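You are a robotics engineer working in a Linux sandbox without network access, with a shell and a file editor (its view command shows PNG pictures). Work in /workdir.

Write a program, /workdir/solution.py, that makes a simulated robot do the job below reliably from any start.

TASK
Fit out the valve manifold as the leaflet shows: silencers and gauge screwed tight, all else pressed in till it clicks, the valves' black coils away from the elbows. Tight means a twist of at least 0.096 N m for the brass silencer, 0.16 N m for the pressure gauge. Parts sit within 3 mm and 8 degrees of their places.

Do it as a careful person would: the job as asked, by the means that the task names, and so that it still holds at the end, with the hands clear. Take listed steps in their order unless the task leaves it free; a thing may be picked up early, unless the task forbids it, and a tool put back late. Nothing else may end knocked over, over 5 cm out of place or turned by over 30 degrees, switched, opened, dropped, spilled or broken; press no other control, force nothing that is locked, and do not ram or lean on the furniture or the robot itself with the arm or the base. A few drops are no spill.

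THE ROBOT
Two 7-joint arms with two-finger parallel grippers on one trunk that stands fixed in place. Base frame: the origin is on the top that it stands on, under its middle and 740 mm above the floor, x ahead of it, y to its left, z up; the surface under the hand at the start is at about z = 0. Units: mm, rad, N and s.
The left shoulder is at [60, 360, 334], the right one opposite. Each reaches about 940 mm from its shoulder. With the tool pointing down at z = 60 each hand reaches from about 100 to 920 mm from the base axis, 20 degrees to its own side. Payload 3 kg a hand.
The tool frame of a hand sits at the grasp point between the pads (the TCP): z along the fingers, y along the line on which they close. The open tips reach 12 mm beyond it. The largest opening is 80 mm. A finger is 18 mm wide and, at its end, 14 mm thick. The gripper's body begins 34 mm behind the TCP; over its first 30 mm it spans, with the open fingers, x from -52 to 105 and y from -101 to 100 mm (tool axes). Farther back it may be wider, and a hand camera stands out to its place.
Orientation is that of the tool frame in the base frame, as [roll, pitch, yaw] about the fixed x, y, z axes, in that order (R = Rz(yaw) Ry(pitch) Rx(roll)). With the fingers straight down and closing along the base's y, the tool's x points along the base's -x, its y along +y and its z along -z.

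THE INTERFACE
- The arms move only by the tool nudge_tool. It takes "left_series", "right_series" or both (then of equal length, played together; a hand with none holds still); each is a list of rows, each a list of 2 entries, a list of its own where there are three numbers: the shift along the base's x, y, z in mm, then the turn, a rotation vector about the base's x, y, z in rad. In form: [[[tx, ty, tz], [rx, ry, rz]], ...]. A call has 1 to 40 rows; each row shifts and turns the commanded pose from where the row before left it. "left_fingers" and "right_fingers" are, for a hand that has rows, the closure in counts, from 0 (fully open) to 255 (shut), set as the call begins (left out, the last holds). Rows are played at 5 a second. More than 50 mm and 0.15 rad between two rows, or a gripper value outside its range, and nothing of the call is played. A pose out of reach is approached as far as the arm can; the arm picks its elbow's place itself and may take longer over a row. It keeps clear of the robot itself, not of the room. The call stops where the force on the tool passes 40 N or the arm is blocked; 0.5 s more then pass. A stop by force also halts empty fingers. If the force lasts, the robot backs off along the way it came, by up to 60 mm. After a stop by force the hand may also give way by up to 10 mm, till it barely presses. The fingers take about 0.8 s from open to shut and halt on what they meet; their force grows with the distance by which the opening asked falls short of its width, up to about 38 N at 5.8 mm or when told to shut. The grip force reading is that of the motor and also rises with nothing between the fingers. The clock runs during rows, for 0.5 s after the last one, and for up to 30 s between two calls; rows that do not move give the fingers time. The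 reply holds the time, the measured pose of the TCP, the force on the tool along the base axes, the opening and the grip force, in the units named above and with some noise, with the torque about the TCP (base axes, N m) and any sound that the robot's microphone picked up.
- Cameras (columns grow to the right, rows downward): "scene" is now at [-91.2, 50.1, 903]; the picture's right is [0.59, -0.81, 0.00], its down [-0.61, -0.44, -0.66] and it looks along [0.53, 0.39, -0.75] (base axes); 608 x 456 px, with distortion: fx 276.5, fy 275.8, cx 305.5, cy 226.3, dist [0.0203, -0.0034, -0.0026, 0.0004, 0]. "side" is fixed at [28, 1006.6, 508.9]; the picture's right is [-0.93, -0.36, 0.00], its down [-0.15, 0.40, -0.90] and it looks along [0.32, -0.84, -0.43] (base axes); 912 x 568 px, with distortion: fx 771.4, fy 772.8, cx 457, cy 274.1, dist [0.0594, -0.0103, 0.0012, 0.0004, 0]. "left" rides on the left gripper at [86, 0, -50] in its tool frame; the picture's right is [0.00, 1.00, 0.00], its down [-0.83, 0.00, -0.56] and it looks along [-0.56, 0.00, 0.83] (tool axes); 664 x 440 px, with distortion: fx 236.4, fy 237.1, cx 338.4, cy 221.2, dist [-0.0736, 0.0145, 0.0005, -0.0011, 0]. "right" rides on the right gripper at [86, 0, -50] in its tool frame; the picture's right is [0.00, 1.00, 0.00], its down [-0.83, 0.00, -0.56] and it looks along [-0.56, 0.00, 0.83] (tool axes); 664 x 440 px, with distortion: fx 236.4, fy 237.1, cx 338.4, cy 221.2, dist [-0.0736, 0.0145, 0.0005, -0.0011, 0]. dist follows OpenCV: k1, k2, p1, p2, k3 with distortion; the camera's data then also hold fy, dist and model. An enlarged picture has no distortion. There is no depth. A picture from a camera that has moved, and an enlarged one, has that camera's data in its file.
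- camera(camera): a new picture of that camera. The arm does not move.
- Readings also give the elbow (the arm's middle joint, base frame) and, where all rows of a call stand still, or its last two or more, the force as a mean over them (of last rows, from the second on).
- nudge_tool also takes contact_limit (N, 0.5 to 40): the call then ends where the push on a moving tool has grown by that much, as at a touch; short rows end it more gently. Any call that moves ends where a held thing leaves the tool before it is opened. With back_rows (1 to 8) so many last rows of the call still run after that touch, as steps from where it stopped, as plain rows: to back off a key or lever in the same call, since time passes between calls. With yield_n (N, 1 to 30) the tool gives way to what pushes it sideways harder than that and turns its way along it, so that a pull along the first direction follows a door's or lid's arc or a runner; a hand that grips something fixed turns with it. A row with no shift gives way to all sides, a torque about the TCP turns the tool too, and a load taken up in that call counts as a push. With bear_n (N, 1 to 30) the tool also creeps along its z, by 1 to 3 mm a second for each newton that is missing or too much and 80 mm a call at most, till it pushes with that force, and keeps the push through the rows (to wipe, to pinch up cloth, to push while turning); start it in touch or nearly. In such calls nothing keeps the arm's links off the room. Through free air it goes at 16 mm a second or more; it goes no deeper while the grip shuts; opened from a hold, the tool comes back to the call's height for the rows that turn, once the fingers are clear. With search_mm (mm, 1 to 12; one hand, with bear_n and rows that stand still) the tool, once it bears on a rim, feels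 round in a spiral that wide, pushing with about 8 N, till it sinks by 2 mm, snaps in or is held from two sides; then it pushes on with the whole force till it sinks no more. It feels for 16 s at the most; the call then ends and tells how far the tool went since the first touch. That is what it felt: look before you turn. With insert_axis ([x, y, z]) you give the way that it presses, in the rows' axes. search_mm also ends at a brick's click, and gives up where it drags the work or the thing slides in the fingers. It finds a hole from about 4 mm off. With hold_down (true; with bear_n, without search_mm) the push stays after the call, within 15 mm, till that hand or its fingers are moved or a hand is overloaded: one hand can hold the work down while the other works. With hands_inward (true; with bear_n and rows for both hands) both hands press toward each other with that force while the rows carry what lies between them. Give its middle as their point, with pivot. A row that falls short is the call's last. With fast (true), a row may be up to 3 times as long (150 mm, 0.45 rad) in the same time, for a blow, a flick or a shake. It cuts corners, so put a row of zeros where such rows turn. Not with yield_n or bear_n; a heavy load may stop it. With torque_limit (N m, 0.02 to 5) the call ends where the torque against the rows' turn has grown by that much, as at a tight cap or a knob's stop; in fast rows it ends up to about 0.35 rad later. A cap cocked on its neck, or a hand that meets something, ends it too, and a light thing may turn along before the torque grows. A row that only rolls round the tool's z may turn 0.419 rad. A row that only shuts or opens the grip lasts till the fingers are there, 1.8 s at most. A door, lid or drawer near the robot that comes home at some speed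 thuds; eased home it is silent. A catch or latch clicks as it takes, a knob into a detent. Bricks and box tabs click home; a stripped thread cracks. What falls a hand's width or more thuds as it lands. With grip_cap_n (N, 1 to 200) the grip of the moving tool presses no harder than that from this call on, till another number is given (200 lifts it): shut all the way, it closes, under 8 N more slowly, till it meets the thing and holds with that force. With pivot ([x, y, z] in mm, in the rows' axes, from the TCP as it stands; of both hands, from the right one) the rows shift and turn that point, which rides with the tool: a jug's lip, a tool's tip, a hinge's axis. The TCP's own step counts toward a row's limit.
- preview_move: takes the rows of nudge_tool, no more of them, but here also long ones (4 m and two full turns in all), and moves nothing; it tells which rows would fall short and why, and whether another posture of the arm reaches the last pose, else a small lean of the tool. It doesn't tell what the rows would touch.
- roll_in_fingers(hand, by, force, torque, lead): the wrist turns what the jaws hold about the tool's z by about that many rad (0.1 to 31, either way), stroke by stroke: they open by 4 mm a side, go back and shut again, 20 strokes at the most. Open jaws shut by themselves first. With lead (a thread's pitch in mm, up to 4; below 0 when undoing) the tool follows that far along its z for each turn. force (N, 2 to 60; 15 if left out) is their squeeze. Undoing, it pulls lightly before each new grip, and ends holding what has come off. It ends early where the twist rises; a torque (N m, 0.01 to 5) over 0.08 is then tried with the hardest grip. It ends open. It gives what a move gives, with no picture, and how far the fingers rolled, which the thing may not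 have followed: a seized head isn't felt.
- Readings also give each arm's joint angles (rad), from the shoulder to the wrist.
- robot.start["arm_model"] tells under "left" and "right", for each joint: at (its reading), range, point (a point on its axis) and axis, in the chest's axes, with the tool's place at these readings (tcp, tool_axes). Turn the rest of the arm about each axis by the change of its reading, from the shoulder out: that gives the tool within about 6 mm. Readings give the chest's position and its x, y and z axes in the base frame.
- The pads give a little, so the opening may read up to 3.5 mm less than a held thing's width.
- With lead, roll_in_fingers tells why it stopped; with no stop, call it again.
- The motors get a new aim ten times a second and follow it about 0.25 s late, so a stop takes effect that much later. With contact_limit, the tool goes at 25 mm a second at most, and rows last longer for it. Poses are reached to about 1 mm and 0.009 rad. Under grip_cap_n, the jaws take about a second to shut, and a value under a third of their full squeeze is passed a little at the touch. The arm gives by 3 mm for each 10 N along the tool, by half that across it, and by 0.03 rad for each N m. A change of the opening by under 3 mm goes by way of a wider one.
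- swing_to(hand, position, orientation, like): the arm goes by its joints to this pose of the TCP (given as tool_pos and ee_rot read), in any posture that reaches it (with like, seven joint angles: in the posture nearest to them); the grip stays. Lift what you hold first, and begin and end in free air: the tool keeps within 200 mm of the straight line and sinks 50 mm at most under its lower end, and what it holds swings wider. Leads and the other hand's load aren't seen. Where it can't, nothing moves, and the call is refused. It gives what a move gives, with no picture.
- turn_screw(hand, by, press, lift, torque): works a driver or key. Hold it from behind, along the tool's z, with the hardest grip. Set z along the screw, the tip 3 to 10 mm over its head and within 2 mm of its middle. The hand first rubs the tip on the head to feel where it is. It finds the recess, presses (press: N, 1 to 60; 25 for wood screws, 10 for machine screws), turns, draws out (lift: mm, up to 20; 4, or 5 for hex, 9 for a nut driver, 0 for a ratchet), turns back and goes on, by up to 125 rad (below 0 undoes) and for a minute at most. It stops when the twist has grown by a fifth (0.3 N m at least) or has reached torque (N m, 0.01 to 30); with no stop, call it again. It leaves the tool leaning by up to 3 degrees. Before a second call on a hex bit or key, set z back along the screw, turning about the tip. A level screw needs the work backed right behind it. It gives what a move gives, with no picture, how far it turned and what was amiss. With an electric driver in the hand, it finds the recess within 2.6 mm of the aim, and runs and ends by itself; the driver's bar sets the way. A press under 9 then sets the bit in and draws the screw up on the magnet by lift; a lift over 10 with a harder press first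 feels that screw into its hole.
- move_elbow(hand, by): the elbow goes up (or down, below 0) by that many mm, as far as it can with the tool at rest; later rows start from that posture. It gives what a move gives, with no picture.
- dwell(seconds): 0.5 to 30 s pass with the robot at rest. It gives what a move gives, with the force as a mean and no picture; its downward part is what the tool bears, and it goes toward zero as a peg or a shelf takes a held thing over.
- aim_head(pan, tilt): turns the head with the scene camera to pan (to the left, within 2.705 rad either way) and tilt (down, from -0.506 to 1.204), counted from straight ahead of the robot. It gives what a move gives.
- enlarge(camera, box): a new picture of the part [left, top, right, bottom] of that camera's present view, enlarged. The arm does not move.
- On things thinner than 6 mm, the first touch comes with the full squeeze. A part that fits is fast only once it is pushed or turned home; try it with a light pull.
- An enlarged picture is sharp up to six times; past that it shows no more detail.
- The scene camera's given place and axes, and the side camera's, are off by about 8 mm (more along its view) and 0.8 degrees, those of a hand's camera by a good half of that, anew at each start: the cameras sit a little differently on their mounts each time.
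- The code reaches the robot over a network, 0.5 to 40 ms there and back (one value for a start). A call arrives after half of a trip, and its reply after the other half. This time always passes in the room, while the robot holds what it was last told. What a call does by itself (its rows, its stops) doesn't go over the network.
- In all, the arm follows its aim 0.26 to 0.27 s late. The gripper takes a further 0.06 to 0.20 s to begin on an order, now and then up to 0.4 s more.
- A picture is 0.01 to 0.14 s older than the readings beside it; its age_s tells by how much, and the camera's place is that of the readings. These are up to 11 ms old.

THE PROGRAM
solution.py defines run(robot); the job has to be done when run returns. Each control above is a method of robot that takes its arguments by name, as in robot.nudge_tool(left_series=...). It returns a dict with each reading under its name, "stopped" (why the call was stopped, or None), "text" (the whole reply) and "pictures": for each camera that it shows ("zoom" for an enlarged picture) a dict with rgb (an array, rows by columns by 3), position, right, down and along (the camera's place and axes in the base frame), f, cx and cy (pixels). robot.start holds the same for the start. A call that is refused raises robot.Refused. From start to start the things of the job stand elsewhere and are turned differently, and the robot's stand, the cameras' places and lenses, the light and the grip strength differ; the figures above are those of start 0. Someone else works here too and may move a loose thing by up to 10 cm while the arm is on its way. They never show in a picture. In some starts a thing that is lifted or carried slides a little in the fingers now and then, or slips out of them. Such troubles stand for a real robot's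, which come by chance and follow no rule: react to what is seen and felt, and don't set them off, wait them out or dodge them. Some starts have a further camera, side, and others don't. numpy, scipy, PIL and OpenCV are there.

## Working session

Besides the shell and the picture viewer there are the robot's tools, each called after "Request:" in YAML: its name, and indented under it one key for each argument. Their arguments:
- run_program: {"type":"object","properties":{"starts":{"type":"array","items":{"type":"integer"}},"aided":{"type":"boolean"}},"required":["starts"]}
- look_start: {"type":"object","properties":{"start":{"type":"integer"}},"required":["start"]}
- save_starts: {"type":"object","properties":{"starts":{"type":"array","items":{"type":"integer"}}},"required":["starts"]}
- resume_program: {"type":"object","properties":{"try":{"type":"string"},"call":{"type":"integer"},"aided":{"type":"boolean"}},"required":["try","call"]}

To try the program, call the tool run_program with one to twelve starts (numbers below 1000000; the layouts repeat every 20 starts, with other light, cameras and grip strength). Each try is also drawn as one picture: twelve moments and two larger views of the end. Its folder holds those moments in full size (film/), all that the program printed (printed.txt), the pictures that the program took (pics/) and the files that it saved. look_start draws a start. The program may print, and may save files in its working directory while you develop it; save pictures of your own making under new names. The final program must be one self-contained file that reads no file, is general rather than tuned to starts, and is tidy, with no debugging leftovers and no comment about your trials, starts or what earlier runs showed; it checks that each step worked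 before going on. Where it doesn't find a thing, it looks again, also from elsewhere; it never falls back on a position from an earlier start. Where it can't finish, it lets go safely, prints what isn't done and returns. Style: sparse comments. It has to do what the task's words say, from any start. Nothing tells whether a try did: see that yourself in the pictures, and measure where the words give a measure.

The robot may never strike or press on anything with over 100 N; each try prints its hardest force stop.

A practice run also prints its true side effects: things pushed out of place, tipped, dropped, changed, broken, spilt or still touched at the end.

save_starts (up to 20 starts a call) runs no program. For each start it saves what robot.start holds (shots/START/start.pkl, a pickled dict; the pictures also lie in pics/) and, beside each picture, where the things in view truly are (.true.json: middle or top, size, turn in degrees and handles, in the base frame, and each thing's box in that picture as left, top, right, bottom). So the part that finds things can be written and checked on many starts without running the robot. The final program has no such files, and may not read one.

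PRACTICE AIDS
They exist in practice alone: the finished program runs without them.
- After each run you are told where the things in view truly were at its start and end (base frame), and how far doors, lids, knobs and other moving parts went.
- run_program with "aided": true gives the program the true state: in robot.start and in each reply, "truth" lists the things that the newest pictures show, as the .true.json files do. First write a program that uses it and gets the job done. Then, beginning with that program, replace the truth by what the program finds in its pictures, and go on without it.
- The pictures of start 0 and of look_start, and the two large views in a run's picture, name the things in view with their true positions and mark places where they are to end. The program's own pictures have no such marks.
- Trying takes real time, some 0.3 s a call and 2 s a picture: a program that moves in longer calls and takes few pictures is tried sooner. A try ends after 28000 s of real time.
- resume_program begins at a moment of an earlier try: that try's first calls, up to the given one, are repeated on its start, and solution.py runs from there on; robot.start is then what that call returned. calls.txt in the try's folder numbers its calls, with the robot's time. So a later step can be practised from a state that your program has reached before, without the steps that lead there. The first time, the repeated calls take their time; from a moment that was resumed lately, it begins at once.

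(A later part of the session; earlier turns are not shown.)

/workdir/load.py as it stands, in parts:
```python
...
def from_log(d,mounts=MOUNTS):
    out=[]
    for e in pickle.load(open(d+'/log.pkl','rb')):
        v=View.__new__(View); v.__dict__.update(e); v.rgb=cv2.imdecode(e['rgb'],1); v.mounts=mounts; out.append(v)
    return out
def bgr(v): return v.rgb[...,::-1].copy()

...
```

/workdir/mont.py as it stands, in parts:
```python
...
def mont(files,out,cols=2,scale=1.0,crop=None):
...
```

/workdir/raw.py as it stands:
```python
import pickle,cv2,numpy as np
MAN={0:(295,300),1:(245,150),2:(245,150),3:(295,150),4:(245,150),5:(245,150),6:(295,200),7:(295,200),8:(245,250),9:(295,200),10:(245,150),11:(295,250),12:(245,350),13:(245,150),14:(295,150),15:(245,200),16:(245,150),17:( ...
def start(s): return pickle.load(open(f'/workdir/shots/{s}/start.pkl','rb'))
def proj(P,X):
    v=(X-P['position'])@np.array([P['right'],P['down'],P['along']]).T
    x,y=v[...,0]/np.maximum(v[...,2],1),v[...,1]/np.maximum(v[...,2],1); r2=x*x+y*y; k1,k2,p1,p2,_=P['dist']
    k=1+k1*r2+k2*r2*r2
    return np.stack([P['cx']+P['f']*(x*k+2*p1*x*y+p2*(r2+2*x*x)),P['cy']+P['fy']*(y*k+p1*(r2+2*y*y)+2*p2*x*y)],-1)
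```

```bash
cd /workdir; cat m10.py devlib.py load.py tru.py det0.py b.sh two.sh p0.py; cat m11.py | head -50; ls runs
```

```text
def run(robot):
  try:
    t0=time.time(); rig=Rig(robot)
    def setw(things):
        H=Heights().plus(things); rig.floor=H.widened(18); rig.furniture=H.surface(); return H
    I=np.eye(4)
    setw([(slab([100,-700,0],[800,900,110]),I),(slab([540,-700,0],[800,900,200]),I),(slab([620,-700,0],[800,900,270]),I),(slab([690,-700,0],[800,900,900]),I)])
    for h in HANDS: rig.nudge(h,[0,0,370-rig.tool(h)[2,3]])
    rig.park('left'); TAG[0]='sweep'; plate=None; V=[]
    for x,y in((380,230),(380,50),(380,350)):
        V+=(vs:=rig.sweep('right',np.array([x,y,370.]),np.array([[100,-300],[600,700]]).T.T@np.eye(2,3))); plate=find_manifold(vs)
        if plate is not None: break
    M=plate[:3,3]*[1,1,0]; B=pose(M,plate[:3,:3]); 
    room=[(s,B) for s in WORKPLACE]
    setw(room+[(slab([-130,-900,0],[450,330,63]),B)]+[(LEAFLET,B@pose([228,y,0])) for y in(50,-270,-580)])
    C=[]
    for h in HANDS[::-1]:
        rig.park(OTHER[h]); TAG[0]='sweep'
        for x,y in ((190,-80),(30,-90),(200,-300),(20,-290)) if h=='right' else ((200,100),(220,300),(60,270)):
            try: V+=rig.sweep(h,M+[x,y,360],M+REGION)
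            except Trouble as e: print('FAIL sweep',h,x,y,e)
        TAG[0]='cal'
        for k,(az,r,y) in enumerate(((0,300,0),(60,170,-20),(110,300,0),(180,170,-10),(250,300,0),(300,170,20))):
            p=plate[:3,3]+y*Y
            eyes=np.array([p+direction(az+d,t)*r for d in(0,25,-25,50,-50) for t in((30,20) if k%3 else(5,15))])
            try: C.append(rig.look(h,p,eyes,r*0.95,np.arange(10)*0.25,(15,0,-15)[k%3]))
            except Trouble as e: print('FAIL cal',h,az,e)
    plate,err=calibrate(C,plate,rig.mounts)
    print('plate',plate[:3,3],np.degrees(rotvec(plate[:3,:3])[2]).round(2),err.round(3),round(time.time()-t0),len(V))
    pickle.dump((rig.mounts,plate),open('cal.pkl','wb'))
    tr={}
    for e in LOG:
        for t in e['truth'] or []: tr[t['name'],tuple(t['centre'])]=t
    mine=('valve','blanking module','brass silencer','pressure gauge','elbow connector','stop plug','brass cam','output flange')
    P=sorted([t for t in tr.values() if t['name'].endswith(mine)]+[t for t in tr.values() if t['name']=='ring roller'][:1],key=lambda t:-t['centre'][1])
    for n,t in enumerate(P):
        p=np.array(t['centre']); TAG[0]='near%d'%n; h='left' if p[1]>380 or (p[1]>250 and p[0]>400) else 'right'
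        try:
            rig.park(OTHER[h]); first=None
            for k in range(2):
                ways=np.array([direction(az,tl) for az in range(0,360,45) for tl in(20,35)])
                c=np.tile([.4,0],8) if first is None else 3*np.maximum(ways@first-0.7,0)/0.3
                v=rig.look(h,p,p+ways*210,170,c); first=unit(v.pose[:3,3]-p); LOG[-1]['aim']=t
        except Trouble as e: print('FAIL near',h,p,e)
    print(round(time.time()-t0))
  finally: save()
import pickle,time,json
np.set_printoptions(precision=2,suppress=True,linewidth=200)
LOG=[]; TAG=["-"]; TRUTH=[None]
def keep(v,tag,**k):
    d={a:b for a,b in v.__dict__.items() if a in('rgb','hand','tool','opening','given','f','centre','size')}
    d['rgb']=cv2.imencode('.png',d['rgb'])[1]; d.update(tag=tag,**k); LOG.append(d); return v
def save(): pickle.dump(LOG,open('log.pkl','wb'))
def rough_world(x0):
    y,t=np.meshgrid(np.arange(-600,700,10.),np.linspace(0,1,35))
    leaf=np.stack([x0+t*195,y,t*265],-1).reshape(-1,3)
    x,y=np.meshgrid(np.arange(100,620,10.),np.arange(-500,900,10.))
    y2,z=np.meshgrid(np.arange(-600,900,10.),np.arange(265,900,10.))
    return cKDTree(np.vstack([leaf,np.stack([x,y,65+0*x],-1).reshape(-1,3),np.stack([x0+220+0*z,y2,z],-1).reshape(-1,3)]))
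def begin(rig):
    for h in HANDS:
        p=rig.tool(h)[:3,3]; rig.nudge(h,[0,0,360-p[2]]); 
    for h,p in(('right',[400,-250,380]),('left',[400,450,380])):
        T=pose(p,pointing_down(0)); i,q=rig.choose(h,T[None]); rig.travel(h,q,T)
def park(rig,h):
    T=pose([400,-280 if h=='right' else 450,380],pointing_down(0)); i,q=rig.choose(h,T[None]); rig.travel(h,q,T)
MAN={0:(295,300),1:(245,150),2:(245,150),3:(295,150),4:(245,150),5:(245,150),6:(295,200),7:(295,200),8:(245,250),9:(295,200),10:(245,150),11:(295,250),12:(245,350),13:(245,150),14:(295,150),15:(245,200),16:(245,150),17:(295,150),18:(245,150),19:(245,250)}
LX=[435.0,413.6,496.3,536.5,512.0,454.5,359.7,451.1,441.6,377.6,543.1,457.5,326.3,523.1,515.4,413.7,330.0,530.8,534.2,435.5]
LY=[518,525.1,452.8,307.9,434.7,406.6,396.3,497.9,505.7,496.1,395.2,528.6,473,309.4,338.4,523.9,420.7,305.8,428,511.4]
def which(robot): return int(np.argmin(np.hypot(np.array(LX)-robot.start['left_tool_pos'][0],np.array(LY)-robot.start['left_tool_pos'][1])))
def rough2(M):
    t=rough_world(M[0]+225).data
    return cKDTree(np.vstack([t,box_skin([[[M[0]-400,M[1]+345,60],[M[0]+230,M[1]+700,110]]],10)]))
import os; os.environ.setdefault('OMP_NUM_THREADS','1'); os.environ.setdefault('OPENBLAS_NUM_THREADS','1')
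import glob,json,cv2,pickle,sys,time
for f in sorted(glob.glob('/workdir/src/*.py')):
    exec(compile(open(f).read(),f,'exec'))
np.set_printoptions(precision=2,suppress=True,linewidth=200)
from mont import mont
MOUNTS={h:CAMERA for h in HANDS}
def from_pics(d,hands,mounts=MOUNTS):
    out=[]
    for f,h in zip(sorted(glob.glob(d+'/pics/*_zoom.png')),hands):
        p=json.load(open(f[:-3]+'json')); p['rgb']=cv2.imread(f)[...,::-1].copy()
        v=View(p,h,None,80,mounts); v.tool=pose(p['position'],Rotation.from_matrix(np.array([p['right'],p['down'],p['along']]).T).as_matrix())@inverse(CAMERA); out.append(v)
    return out
def from_log(d,mounts=MOUNTS):
    out=[]
    for e in pickle.load(open(d+'/log.pkl','rb')):
        v=View.__new__(View); v.__dict__.update(e); v.rgb=cv2.imdecode(e['rgb'],1); v.mounts=mounts; out.append(v)
    return out
def bgr(v): return v.rgb[...,::-1].copy()

def draw(im,v,solid,T,others=(),col=(0,255,0)):
    p,n,m=outline(solid,T,v,3)
    for x,y in v.project(apply(T,p)): cv2.circle(im,(int(x*16),int(y*16)),10,col,-1,cv2.LINE_AA,4)
    return im
def crop(im,v,p,mm,size=300):
    c=v.project(np.array(p,float)); s=v.f/np.linalg.norm(v.pose[:3,3]-p)*mm/size
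    return cv2.warpAffine(im,np.array([[s,0,c[0]-s*size/2],[0,s,c[1]-s*size/2]]),(size,size),flags=cv2.INTER_LINEAR|cv2.WARP_INVERSE_MAP)
from load import *
PREP=pickle.load(open('prep.pkl','rb'))
NAMES={'blue valve':BLUE,'orange valve':ORANGE,'green valve':GREEN,'blanking module':BLANK,'brass silencer':SILENCER,'pressure gauge':GAUGE,'elbow connector':ELBOW,'stop plug':PLUG}
def standing(t,k,dy=90):
    R=turn(Z,t['yaw']+dy); return pose(np.array(t['centre'])-R@k.middle,R)
def scene(s):
    m,plate,tr=PREP[s]; out=[(MANIFOLD,plate)]
    for t in tr:
        if t['name'] in NAMES and t['tilt']<3: out.append((NAMES[t['name']],standing(t,NAMES[t['name']])))
        if 'holder' in t['name']: out.append((HOLDER,standing(t,HOLDER)))
        if t['name']=='leaflet': out.append((LEAFLET,standing(t,LEAFLET)))
    return out
def views(s): return from_log(f'runs/008_start{s}',PREP[s][0])
from tru import *
BASE=Solid(('robot',rod(85,0,330)))
def report(k,T,mark,tr):
    c=apply(T,k.middle[None])[0]; ts=[t for t in tr if NAMES.get(t['name']) is k]
    t=min(ts,key=lambda t:np.linalg.norm(t['centre']-c)) if ts else None
    if t is None or np.linalg.norm(t['centre']-c)>25: return f"[FALSE {c.round()} {mark:.2f}]"
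    tilt=np.degrees(np.arccos(np.clip(T[2,2],-1,1))); yaw=np.degrees(np.arctan2(T[1,0],T[0,0]))
    dy=(yaw-t['yaw']-90+180)%360-180 if k.repeat==360 and t['tilt']<10 else 0
    return f"[{mark:.2f} d{np.linalg.norm(t['centre']-c):.1f} t{tilt:.0f}/{t['tilt']}"+(f" y{dy:.0f}]" if dy else "]")
for s in map(int,sys.argv[1:]):
    t0=time.time(); V=[v for v in views(s) if v.tag=='sweep']; m,plate,tr=PREP[s]; M=plate[:3,3]*[1,1,0]
    bench={h:bench_tone([v for v in V if v.hand==h]) for h in HANDS}
    S=[Sight(v,bench[v.hand],[(MANIFOLD,plate),(BASE,pose([60,360,0])),(BASE,pose([60,-360,0])),(Solid(('robot',block([-600,326,-5],[900,1200,0]))),pose(M)),(Solid(('robot',block([-600,345,0],[226,1200,106]))),pose(M))]) for v in V]
    print('==',s,bench['left'],round(time.time()-t0,1)); fx=[]
    for k,at in((HOLDER,[155,125,0]),(HOLDER,[155,-125,0]),(LEAFLET,[233,0,0]),(LEAFLET,[233,-540,0])):
        P=np.array([pose(M+at+[0,y,0]) for y in(-40,-15,15,40)])
        T=climb(k,P,S,(12,12,0,0,0,3))[0]; T,e=refine(k,T,S,(8,4,2,1),(.1,.1,30,30,30,.1))
        c=apply(T,k.middle[None])[0]; t=min([t for t in tr if 'holder' in t['name'] or t['name']=='leaflet'],key=lambda t:np.linalg.norm(t['centre']-c))
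        print('  fix',(c-t['centre']).round(1),round(np.degrees(rotvec(T[:3,:3])[2])-90-t['yaw'],1),round(e,2),round(quality(k,T,S),2),end=';')
        for x in S: x.add(k,T)
        fx.append((k,T))
    print(round(time.time()-t0,1))
    def floor(p):
        return max(0,max(300-k.depths(apply(inverse(T),np.array([[p[0],p[1],300.]])),-Z).min() for k,T in fx[:2]))
    ims=[]; out=[]
    for k,n in((BLUE,1),(ORANGE,1),(GREEN,1),(SILENCER,2),(GAUGE,1),(PLUG,1),(BLANK,1),(ELBOW,3)):
        f=search(k,S,M+[-130,-400,0],M+[345,325,0],floor,n)
        print('  ',k.name,*[report(k,T,mark,tr) for T,mark in f],round(time.time()-t0))
        for T,mark in f[:n]:
            c=apply(T,k.middle[None])[0]; vs=[x.view for x in showing(S,c,-15)]; out.append((k.name,T))
            for v in vs[:2]: ims.append(crop(draw(bgr(v),v,k,T),v,c,85,170))
            for x in S: x.add(k,T)
    mont(ims,f'v/d{s}.png',8); pickle.dump((out,[T for _,T in fx]),open(f'found{s}.pkl','wb'))
#!/bin/bash
cat src/*.py devlib.py "$@" > solution.py && python -c "import ast;ast.parse(open('solution.py').read())"
#!/bin/bash
# two.sh script "args1" "args2"
python $1 $2 > o1.txt 2>&1 &
python $1 $3 > o2.txt 2>&1; wait; cat o1.txt o2.txt
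from load import *
V=from_log(sys.argv[1]); mont([bgr(v) for v in V[int(sys.argv[2]):int(sys.argv[3])]],'v/a.png',int(sys.argv[4]),float(sys.argv[5]))
def run(robot):
  try:
    t0=time.time(); rig=Rig(robot)
    def setw(things):
        H=Heights().plus(things); rig.floor=H.widened(18); rig.furniture=H.surface(); return H
    I=np.eye(4)
    setw([(slab([100,-700,0],[800,900,110]),I),(slab([540,-700,0],[800,900,200]),I),(slab([620,-700,0],[800,900,270]),I),(slab([690,-700,0],[800,900,900]),I)])
    for h in HANDS: rig.nudge(h,[0,0,370-rig.tool(h)[2,3]])
    rig.park('left'); TAG[0]='sweep'; plate=None; V=[]
    for x,y in((380,230),(380,50),(380,350)):
        V+=(vs:=rig.sweep('right',np.array([x,y,370.]),np.array([[100,-300],[600,700]]).T.T@np.eye(2,3))); plate=find_manifold(vs)
        if plate is not None: break
    M=plate[:3,3]*[1,1,0]; B=pose(M,plate[:3,:3]); print('rough',plate[:3,3],round(time.time()-t0))
    room=[(s,B) for s in WORKPLACE]
    setw(room+[(slab([-130,-900,0],[450,330,63]),B)]+[(LEAFLET,B@pose([228,y,0])) for y in(50,-270,-580)])
    for h in HANDS[::-1]:
        rig.park(OTHER[h])
        for k,(az,r,y) in enumerate(((0,300,0),(60,170,-40),(110,300,0),(180,170,-60),(250,300,0),(300,170,20),(0,170,50),(30,300,0),(270,170,-30),(90,170,-60))):
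            p=plate[:3,3]+y*Y
            eyes=np.array([p+direction(az+d,t)*r for d in(0,25,-25,50,-50) for t in((30,20) if k%3 else(5,15))])
            try:
                TAG[0]='cal'; rig.look(h,p,eyes,r*0.95,np.arange(10)*0.25,(15,0,-15)[k%3]); A=rig.tool(h)
                TAG[0]='cal2'; rig.call('dwell',seconds=0.5); rig.picture(h,p,r*0.95); print(h,k,difference(A,rig.tool(h))*[1,1,1,57,57,57])
            except Trouble as e: print('FAIL cal',h,az,e)
  finally: save()
002_start0
003_start0
004_start0
005_start0
006_start2
007_start1
007_start3
008_start0
008_start12
008_start13
008_start14
008_start2
008_start5
008_start8
008_start9
009_start1
010_start1
011_start1
011_start2
012_start6
013_start10
014_start10
015_start4
016_start12
017_start27
018_start20
018_start21
018_start22
018_start25
018_start28
018_start29
018_start32
018_start33
018_start34
018_start37
```

View /workdir/start0/pics/000_scene.png

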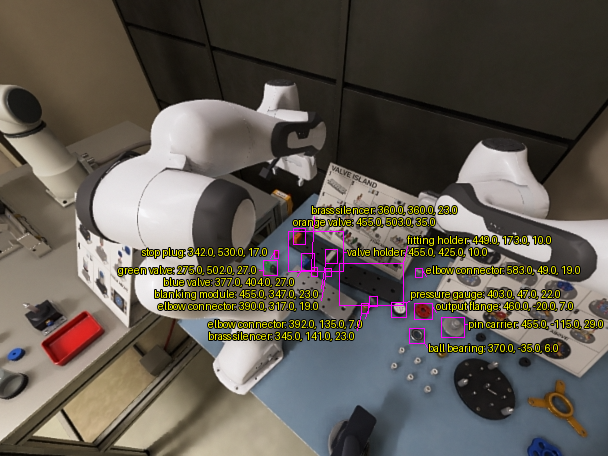

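```bash
cd /workdir; cat mont.py; python - <<'E'
from load import *
V=from_log('runs/018_start32')
print([v.tag for v in V])
print(V[0].truth[:3])
print(V[0].rgb.shape)
mont([bgr(v) for v in V if v.tag=='sweep'],'v/a.png',5,0.5)
mont([bgr(v) for v in V if v.tag.startswith('near')],'v/b.png',6,0.42)
E
```

```text
import sys,cv2,numpy as np
def mont(files,out,cols=2,scale=1.0,crop=None):
    ims=[]
    for f in files:
        im=cv2.imread(f) if isinstance(f,str) else f
        if crop: im=im[crop[1]:crop[3],crop[0]:crop[2]]
        if scale!=1: im=cv2.resize(im,None,fx=scale,fy=scale,interpolation=cv2.INTER_CUBIC if scale>1 else cv2.INTER_AREA)
        ims.append(im)
    h=max(i.shape[0] for i in ims); w=max(i.shape[1] for i in ims)
    rows=(len(ims)+cols-1)//cols
    M=np.zeros((rows*h,cols*w,3),np.uint8)
    for k,i in enumerate(ims):
        M[k//cols*h:k//cols*h+i.shape[0],k%cols*w:k%cols*w+i.shape[1]]=i
    cv2.imwrite(out,M)
if __name__=='__main__':
    mont(sys.argv[4:],sys.argv[1],int(sys.argv[2]),float(sys.argv[3]))
['sweep', 'sweep', 'sweep', 'sweep', 'sweep', 'sweep', 'sweep', 'sweep', 'sweep', 'sweep', 'sweep', 'sweep', 'sweep', 'sweep', 'sweep', 'sweep', 'sweep', 'sweep', 'cal', 'cal', 'cal', 'cal', 'cal', 'cal', 'sweep', 'sweep', 'sweep', 'sweep', 'sweep', 'sweep', 'sweep', 'sweep', 'cal', 'cal', 'cal', 'cal', 'cal', 'cal', 'near0', 'near0', 'near1', 'near1', 'near2', 'near2', 'near3', 'near3', 'near4', 'near4', 'near5', 'near5', 'near6', 'near6', 'near7', 'near7', 'near8', 'near8', 'near9', 'near9', 'near10', 'near10', 'near11', 'near11', 'near12', 'near12']
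[{'name': 'blue valve', 'centre': [330.0, 434.0, 27.0], 'size': [18.0, 56.0, 54.0], 'yaw': -107.0, 'tilt': 0, 'foot_top_z': [0.0, 54.0]}, {'name': 'orange valve', 'centre': [434.0, 631.0, 27.0], 'size': [18.0, 56.0, 54.0], 'yaw': -158.0, 'tilt': 0, 'foot_top_z': [0.0, 54.0]}, {'name': 'green valve', 'centre': [196.0, 587.0, 27.0], 'size': [18.0, 56.0, 54.0], 'yaw': -103.0, 'tilt': 0, 'foot_top_z': [0.0, 54.0]}]
(441, 664, 3)
```

View /workdir/v/a.png

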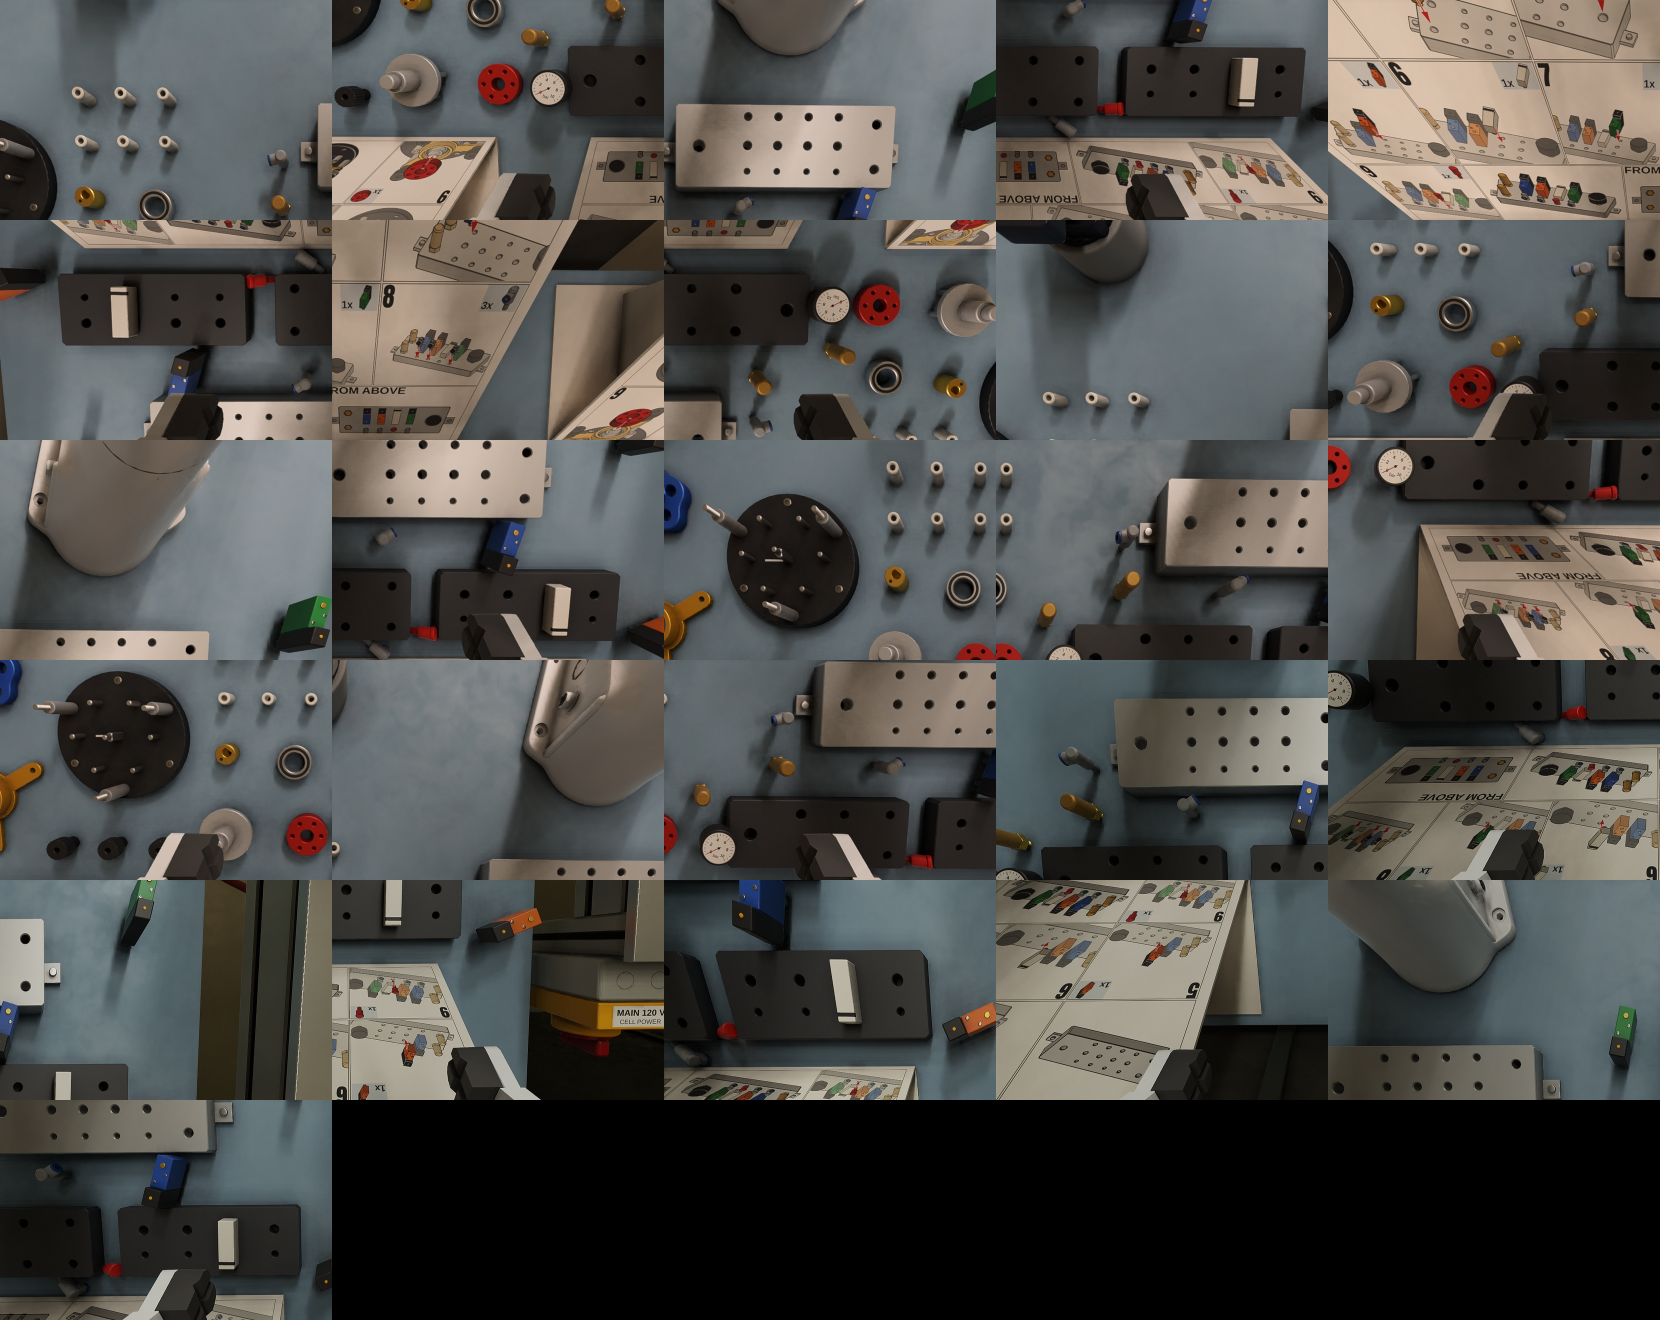

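View /workdir/v/b.png

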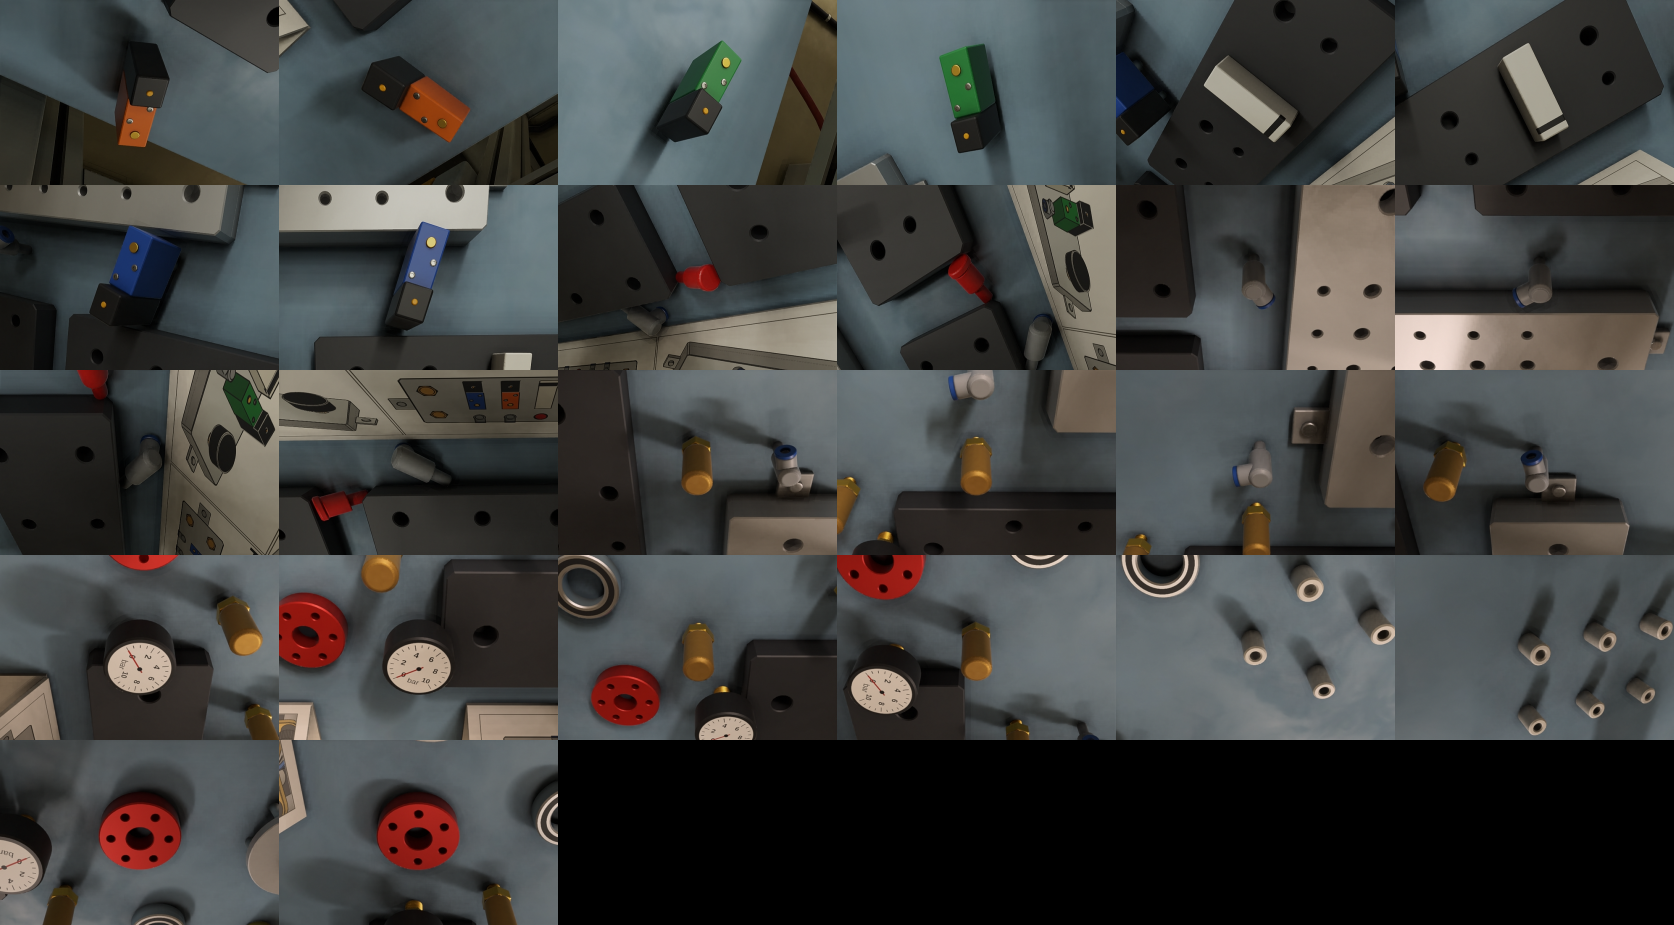

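```bash
cd /workdir; cat dump.py; python - <<'E'
import json,glob
from raw import MAN
short={'blue valve':'B','orange valve':'O','green valve':'G','blanking module':'K','brass silencer':'S','pressure gauge':'U','elbow connector':'E','stop plug':'P'}
for s in range(20):
    tr={}
    for f in glob.glob(f'shots/{s}/pics/*.true.json'):
        d=json.load(open(f))
        d=d if isinstance(d,list) else d.get('things',d)
        for t in d: tr[t['name'],tuple(t['centre'])]=t
    M=MAN[s]
    print(s,M,' '.join(f"{short[t['name']]}({t['centre'][0]-M[0]-5:.0f},{t['centre'][1]-M[1]:.0f},{t['centre'][2]:.0f}"+(f" t{t['tilt']})" if t['tilt']>2 else ")") for t in sorted(tr.values(),key=lambda t:t['name']) if t['name'] in short))
E
```

```text
import json,glob,pickle
for s in range(20):
    d=pickle.load(open(f'shots/{s}/start.pkl','rb'))
    seen={}
    for f in glob.glob(f'shots/{s}/pics/*.true.json'):
        for t in json.load(open(f))['things']:
            seen[(t['name'],tuple(t.get('centre',[0,0,0])))]=t
    print('==',s,d['left_tool_pos'],d['right_tool_pos'],d['head pan, tilt'])
    sh={'blanking module':'blank','brass silencer':'sil','elbow connector':'elb','pressure gauge':'gauge','stop plug':'plug','fitting holder':'FH','valve holder':'VH','blue valve':'blue','green valve':'green','orange valve':'orange'}
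    print('; '.join(f"{sh.get(k[0],k[0])} {','.join(str(int(x)) for x in k[1])} y{t.get('yaw',999):.0f}"+(f" T{t['tilt']}" if t.get('tilt') else '') for k,t in sorted(seen.items()) if k[0] not in('ball bearing','output flange','pin carrier')))
    for k,t in seen.items():
        if 'yaw' not in t and s==1: print(t)
0 (295, 300) K(155,47,23) B(77,104,27) S(60,60,23) S(45,-159,23) E(90,17,19) E(283,-251,19) E(92,-165,7 t90) G(-25,202,27) O(155,203,35) U(103,-253,22) P(42,230,17)
1 (245, 150) K(78,68,15) B(7,224,27) S(223,-268,23) S(88,-50,23) E(81,11,19) E(209,-200,7 t69) E(66,174,19) G(136,274,27) O(290,270,27) U(100,-219,22) P(91,-130,17)
2 (245, 150) K(78,19,15 t180) B(123,286,27) S(159,-272,23) S(96,-200,9 t90) E(41,-273,19) E(248,-265,19) E(87,107,7 t90) G(155,151,35) O(58,224,27) U(63,-146,21 t90) P(67,-45,7 t86)
3 (295, 150) K(83,47,15) B(159,96,35) S(188,-289,23) S(81,-81,23) E(57,-232,19) E(-46,-227,19) E(251,-256,19) G(155,285,27) O(76,182,9 t90) U(122,-263,22) P(41,-179,17)
4 (245, 150) K(180,284,15) B(66,45,27) S(121,0,9 t90) S(82,-21,23) E(46,-164,19) E(76,-117,19) E(-54,-189,19) G(29,171,27) O(18,242,27) U(209,-283,22) P(82,-200,17)
5 (245, 150) K(-2,-207,15) B(149,102,35) S(104,-285,23) S(180,-147,35) E(68,-90,7 t90) E(60,76,19) E(74,-119,10 t90) G(206,283,27) O(119,235,35) U(186,-272,21 t90) P(66,154,17)
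6 (295, 200) K(62,135,15) B(4,268,27) S(58,-38,23) S(116,-293,23) E(64,14,19) E(62,-98,19) E(177,-95,25) G(164,138,35) O(67,212,27) U(64,-197,22) P(-30,-156,17)
7 (295, 200) K(164,59,23) B(162,111,35) S(78,-6,23) S(68,-99,23) E(84,122,19) E(83,-167,19) E(-75,-153,19) G(-17,210,27) O(57,180,27) U(97,-223,22) P(78,45,7 t86)
8 (245, 250) K(7,-192,15) B(82,35,9 t90) S(81,-170,23) S(95,-34,9 t90) E(238,-256,19) E(84,162,19) E(182,-147,25 t5) G(172,278,27) O(265,269,27) U(155,-207,33) P(58,-237,17)
9 (295, 200) K(-52,229,15) B(155,99,35) S(74,-87,23) S(129,-278,23) E(77,102,19) E(0,-206,19) E(259,-273,19) G(271,267,27) O(117,281,27) U(71,4,17 t57) P(88,175,17)
10 (245, 150) K(51,235,15) B(76,67,27) S(56,-148,23) S(96,-125,23) E(268,-225,19) E(45,-230,19) E(79,-55,19) G(69,163,27) O(-45,199,27) U(154,-213,33) P(233,-299,17)
11 (295, 250) K(155,47,23) B(99,288,27) S(91,-154,23) S(84,-104,23) E(82,17,19) E(82,-21,19) E(160,280,19) G(81,116,27) O(-12,271,27) U(72,-247,22) P(203,-257,17)
12 (245, 350) K(154,151,23) B(80,84,27) S(105,-267,23) S(71,-175,23) E(17,-176,19) E(70,-50,19) E(211,-57,7 t69) G(-54,237,27) O(184,282,27) U(162,-248,22) P(190,-1,12 t58)
13 (245, 150) K(149,42,23) B(152,94,35) S(130,-147,35) S(86,-199,23) E(95,-17,7 t90) E(280,-249,19) E(80,-65,19) G(74,-142,27) O(76,231,9 t90) U(80,-252,22) P(78,46,17)
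14 (295, 150) K(178,277,15) B(89,-13,20 t86) S(212,-269,23) S(77,-106,23) E(-76,-153,19) E(28,-190,19) E(69,-78,7 t90) G(-42,180,27) O(-8,293,27) U(155,-207,33) P(78,85,17)
15 (245, 200) K(57,203,15) B(62,280,27) S(188,-272,23) S(136,-305,23) E(62,73,19) E(75,135,19) E(20,-196,19) G(80,-50,27) O(261,259,27) U(74,-259,22) P(-28,-180,17)
16 (245, 150) K(82,-54,15) B(12,203,27) S(70,-167,23) S(243,-254,23) E(65,68,19) E(203,-185,19) E(-96,-11,19) G(279,271,27) O(56,268,27) U(102,-225,22) P(-61,159,17)
17 (295, 150) K(142,275,15) B(9,210,27) S(84,-269,23) S(89,-89,23) E(-19,-250,19) E(226,-293,19) E(77,-6,19) G(87,70,9 t90) O(233,287,27) U(155,-263,22) P(66,-46,17)
18 (245, 150) K(155,47,23) B(22,230,27) S(141,-305,23) S(64,4,23) E(164,-232,19) E(74,21,7 t90) E(72,-232,19) G(245,262,27) O(66,155,27) U(97,-95,22) P(256,-262,17)
19 (245, 250) K(153,42,23) B(158,93,35) S(219,-284,23) S(64,-44,23) E(78,52,19) E(203,-193,19) E(108,-20,19) G(15,191,27) O(126,281,27) U(87,-218,22) P(99,-276,17)
```

```bash
cd /workdir
python - <<'E'
import json,glob
from raw import MAN
import collections
from load import *
for s in (20,21,22,25,28,29,32,33,34,37):
    V=pickle.load(open(f'runs/018_start{s}/log.pkl','rb')); m,plate=pickle.load(open(f'runs/018_start{s}/cal.pkl','rb'))
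    tr={}
    for v in V:
        for t in v['truth'] or []: tr[t['name'],tuple(t['centre'])]=t
    M=np.array(MAN[s%20])+[5,0]
    print(s,(plate[:2,3]-M).round(2),' '.join(f"{t['name'].split()[-1][:4]}({t['centre'][0]-M[0]:.0f},{t['centre'][1]-M[1]:.0f},y{t['yaw']:.0f})" for t in sorted(tr.values(),key=lambda t:t['name']) if t['name'].endswith(('holder','leaflet','flange','bearing','carrier','cam'))))
    if s==20: print(collections.Counter((t['name'],tuple(t['size'])) for t in tr.values()))
    nm=collections.Counter(t['name'] for t in tr.values() if t['name'].endswith(('valve','module','silencer','gauge','connector','plug')))
    if sum(nm.values())!=11: print('   ',nm)
E
```

```text
20 [-0.11  0.07] bear(70,-335,y-90) cam(60,-415,y-40) hold(149,-127,y-81) leaf(324,0,y-90) leaf(324,-540,y-90) flan(160,-320,y-90) carr(155,-415,y-75) hold(155,125,y-90)Traceback (most recent call last):
  File "<stdin>", line 12, in <module>
    self.update(iterable, **kwds)
    ~~~~~~~~~~~^^^^^^^^^^^^^^^^^^
    _count_elements(self, iterable)
    ~~~~~~~~~~~~~~~^^^^^^^^^^^^^^^^
  File "<stdin>", line 12, in <genexpr>
KeyError: 'size'
```

```bash
cd /workdir; python - <<'E'
import json,glob
from raw import MAN
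import collections
from load import *
for s in (20,21,22,25,28,29,32,33,34,37):
    V=pickle.load(open(f'runs/018_start{s}/log.pkl','rb')); m,plate=pickle.load(open(f'runs/018_start{s}/cal.pkl','rb'))
    tr={}
    for v in V:
        for t in v['truth'] or []:
            if 'centre' in t: tr[t['name'],tuple(t['centre'])]=t
    M=np.array(MAN[s%20])+[5,0]
    print(s,(plate[:2,3]-M).round(2),' '.join(f"{t['name'].split()[-1][:4]}({t['centre'][0]-M[0]:.0f},{t['centre'][1]-M[1]:.0f},y{t['yaw']:.0f})" for t in sorted(tr.values(),key=lambda t:t['name']) if t['name'].endswith(('holder','leaflet','flange','bearing','carrier','cam'))))
    if s==20: print([(t['name'],(np.array(t['centre'][:2])-M).tolist(),t.get('size')) for t in sorted(tr.values(),key=lambda t:t['name']) if not t['name'].endswith(('valve','module','silencer','gauge','connector','plug'))])
    nm=collections.Counter(t['name'] for t in tr.values() if t['name'].endswith(('valve','module','silencer','gauge','connector','plug')))
    if sum(nm.values())!=11: print('   ',nm)
E
```

```text
20 [-0.11  0.07] bear(70,-335,y-90) cam(60,-415,y-40) hold(149,-127,y-81) leaf(324,0,y-90) leaf(324,-540,y-90) flan(160,-320,y-90) carr(155,-415,y-75) hold(155,125,y-90)
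[('ball bearing', [70.0, -335.0], [42.0, 42.0, 12.0]), ('brass cam', [60.0, -415.0], [24.0, 24.0, 20.0]), ('fitting holder', [149.0, -127.0], [216.0, 84.0, 20.0]), ('knurled nut', [175.0, -555.0], [25.0, 25.0, 24.0]), ('knurled nut', [175.0, -615.0], [25.0, 25.0, 24.0]), ('knurled nut', [175.0, -495.0], [25.0, 25.0, 24.0]), ('leaflet', [324.0, 0.0], [420.0, 193.0, 265.0]), ('leaflet', [324.0, -540.0], [420.0, 193.0, 265.0]), ('output flange', [160.0, -320.0], [50.0, 50.0, 14.0]), ('pin carrier', [155.0, -415.0], [61.0, 61.0, 57.0]), ('ring roller', [-5.0, -315.0], [14.0, 14.0, 20.0]), ('ring roller', [-60.0, -315.0], [14.0, 14.0, 20.0]), ('ring roller', [-5.0, -365.0], [14.0, 14.0, 20.0]), ('ring roller', [-60.0, -365.0], [14.0, 14.0, 20.0]), ('third main switch', [320.0, 393.0], None), ('valve holder', [155.0, 125.0], [216.0, 84.0, 20.0])]
21 [-0.15  0.08] bear(70,-335,y-90) cam(60,-415,y-40) hold(155,-125,y-90) leaf(324,0,y-90) leaf(324,-540,y-90) flan(160,-320,y-90) carr(155,-415,y-75) hold(155,125,y-90)
22 [-0.2   0.11] bear(70,-335,y-90) cam(60,-415,y-40) hold(160,-116,y-90) leaf(321,40,y-92) leaf(324,-540,y-90) flan(160,-320,y-90) carr(155,-415,y-75) hold(155,125,y-90)
25 [-0.37 -0.12] bear(70,-335,y-90) cam(60,-415,y-40) hold(155,-125,y-90) leaf(324,0,y-90) leaf(324,-540,y-90) flan(160,-321,y-90) carr(155,-415,y-75) hold(150,128,y-93)
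28 [ 0.06 -0.08] bear(70,-335,y-90) cam(60,-415,y-40) hold(155,-125,y-90) leaf(324,0,y-90) leaf(324,-540,y-90) flan(160,-320,y-90) carr(155,-415,y-75) hold(155,125,y-90)
29 [-0.1  0.1] bear(70,-335,y-90) cam(60,-415,y-40) hold(155,-125,y-90) leaf(309,3,y-90) leaf(324,-540,y-90) flan(160,-320,y-90) carr(155,-415,y-75) hold(155,125,y-90)
32 [ 0.11 -0.14] bear(70,-335,y-90) cam(60,-415,y-40) hold(155,-125,y-90) leaf(324,0,y-90) leaf(324,-540,y-90) flan(160,-320,y-90) carr(155,-415,y-75) hold(155,125,y-90)
33 [-0.29  0.12] bear(70,-335,y-90) cam(60,-415,y-40) hold(155,-125,y-90) leaf(316,6,y-90) leaf(324,-540,y-90) flan(160,-320,y-90) carr(155,-415,y-75) hold(153,120,y-93)
34 [-0.18 -0.07] bear(70,-335,y-90) cam(60,-415,y-40) hold(155,-125,y-90) leaf(325,5,y-91) leaf(324,-540,y-90) flan(160,-320,y-90) carr(155,-415,y-75) hold(155,125,y-90)
37 [-0.01 -0.01] bear(70,-335,y-90) cam(60,-415,y-40) hold(155,-125,y-90) leaf(323,7,y-91) leaf(324,-540,y-90) flan(160,-320,y-90) carr(155,-415,y-75) hold(157,118,y-87)
```

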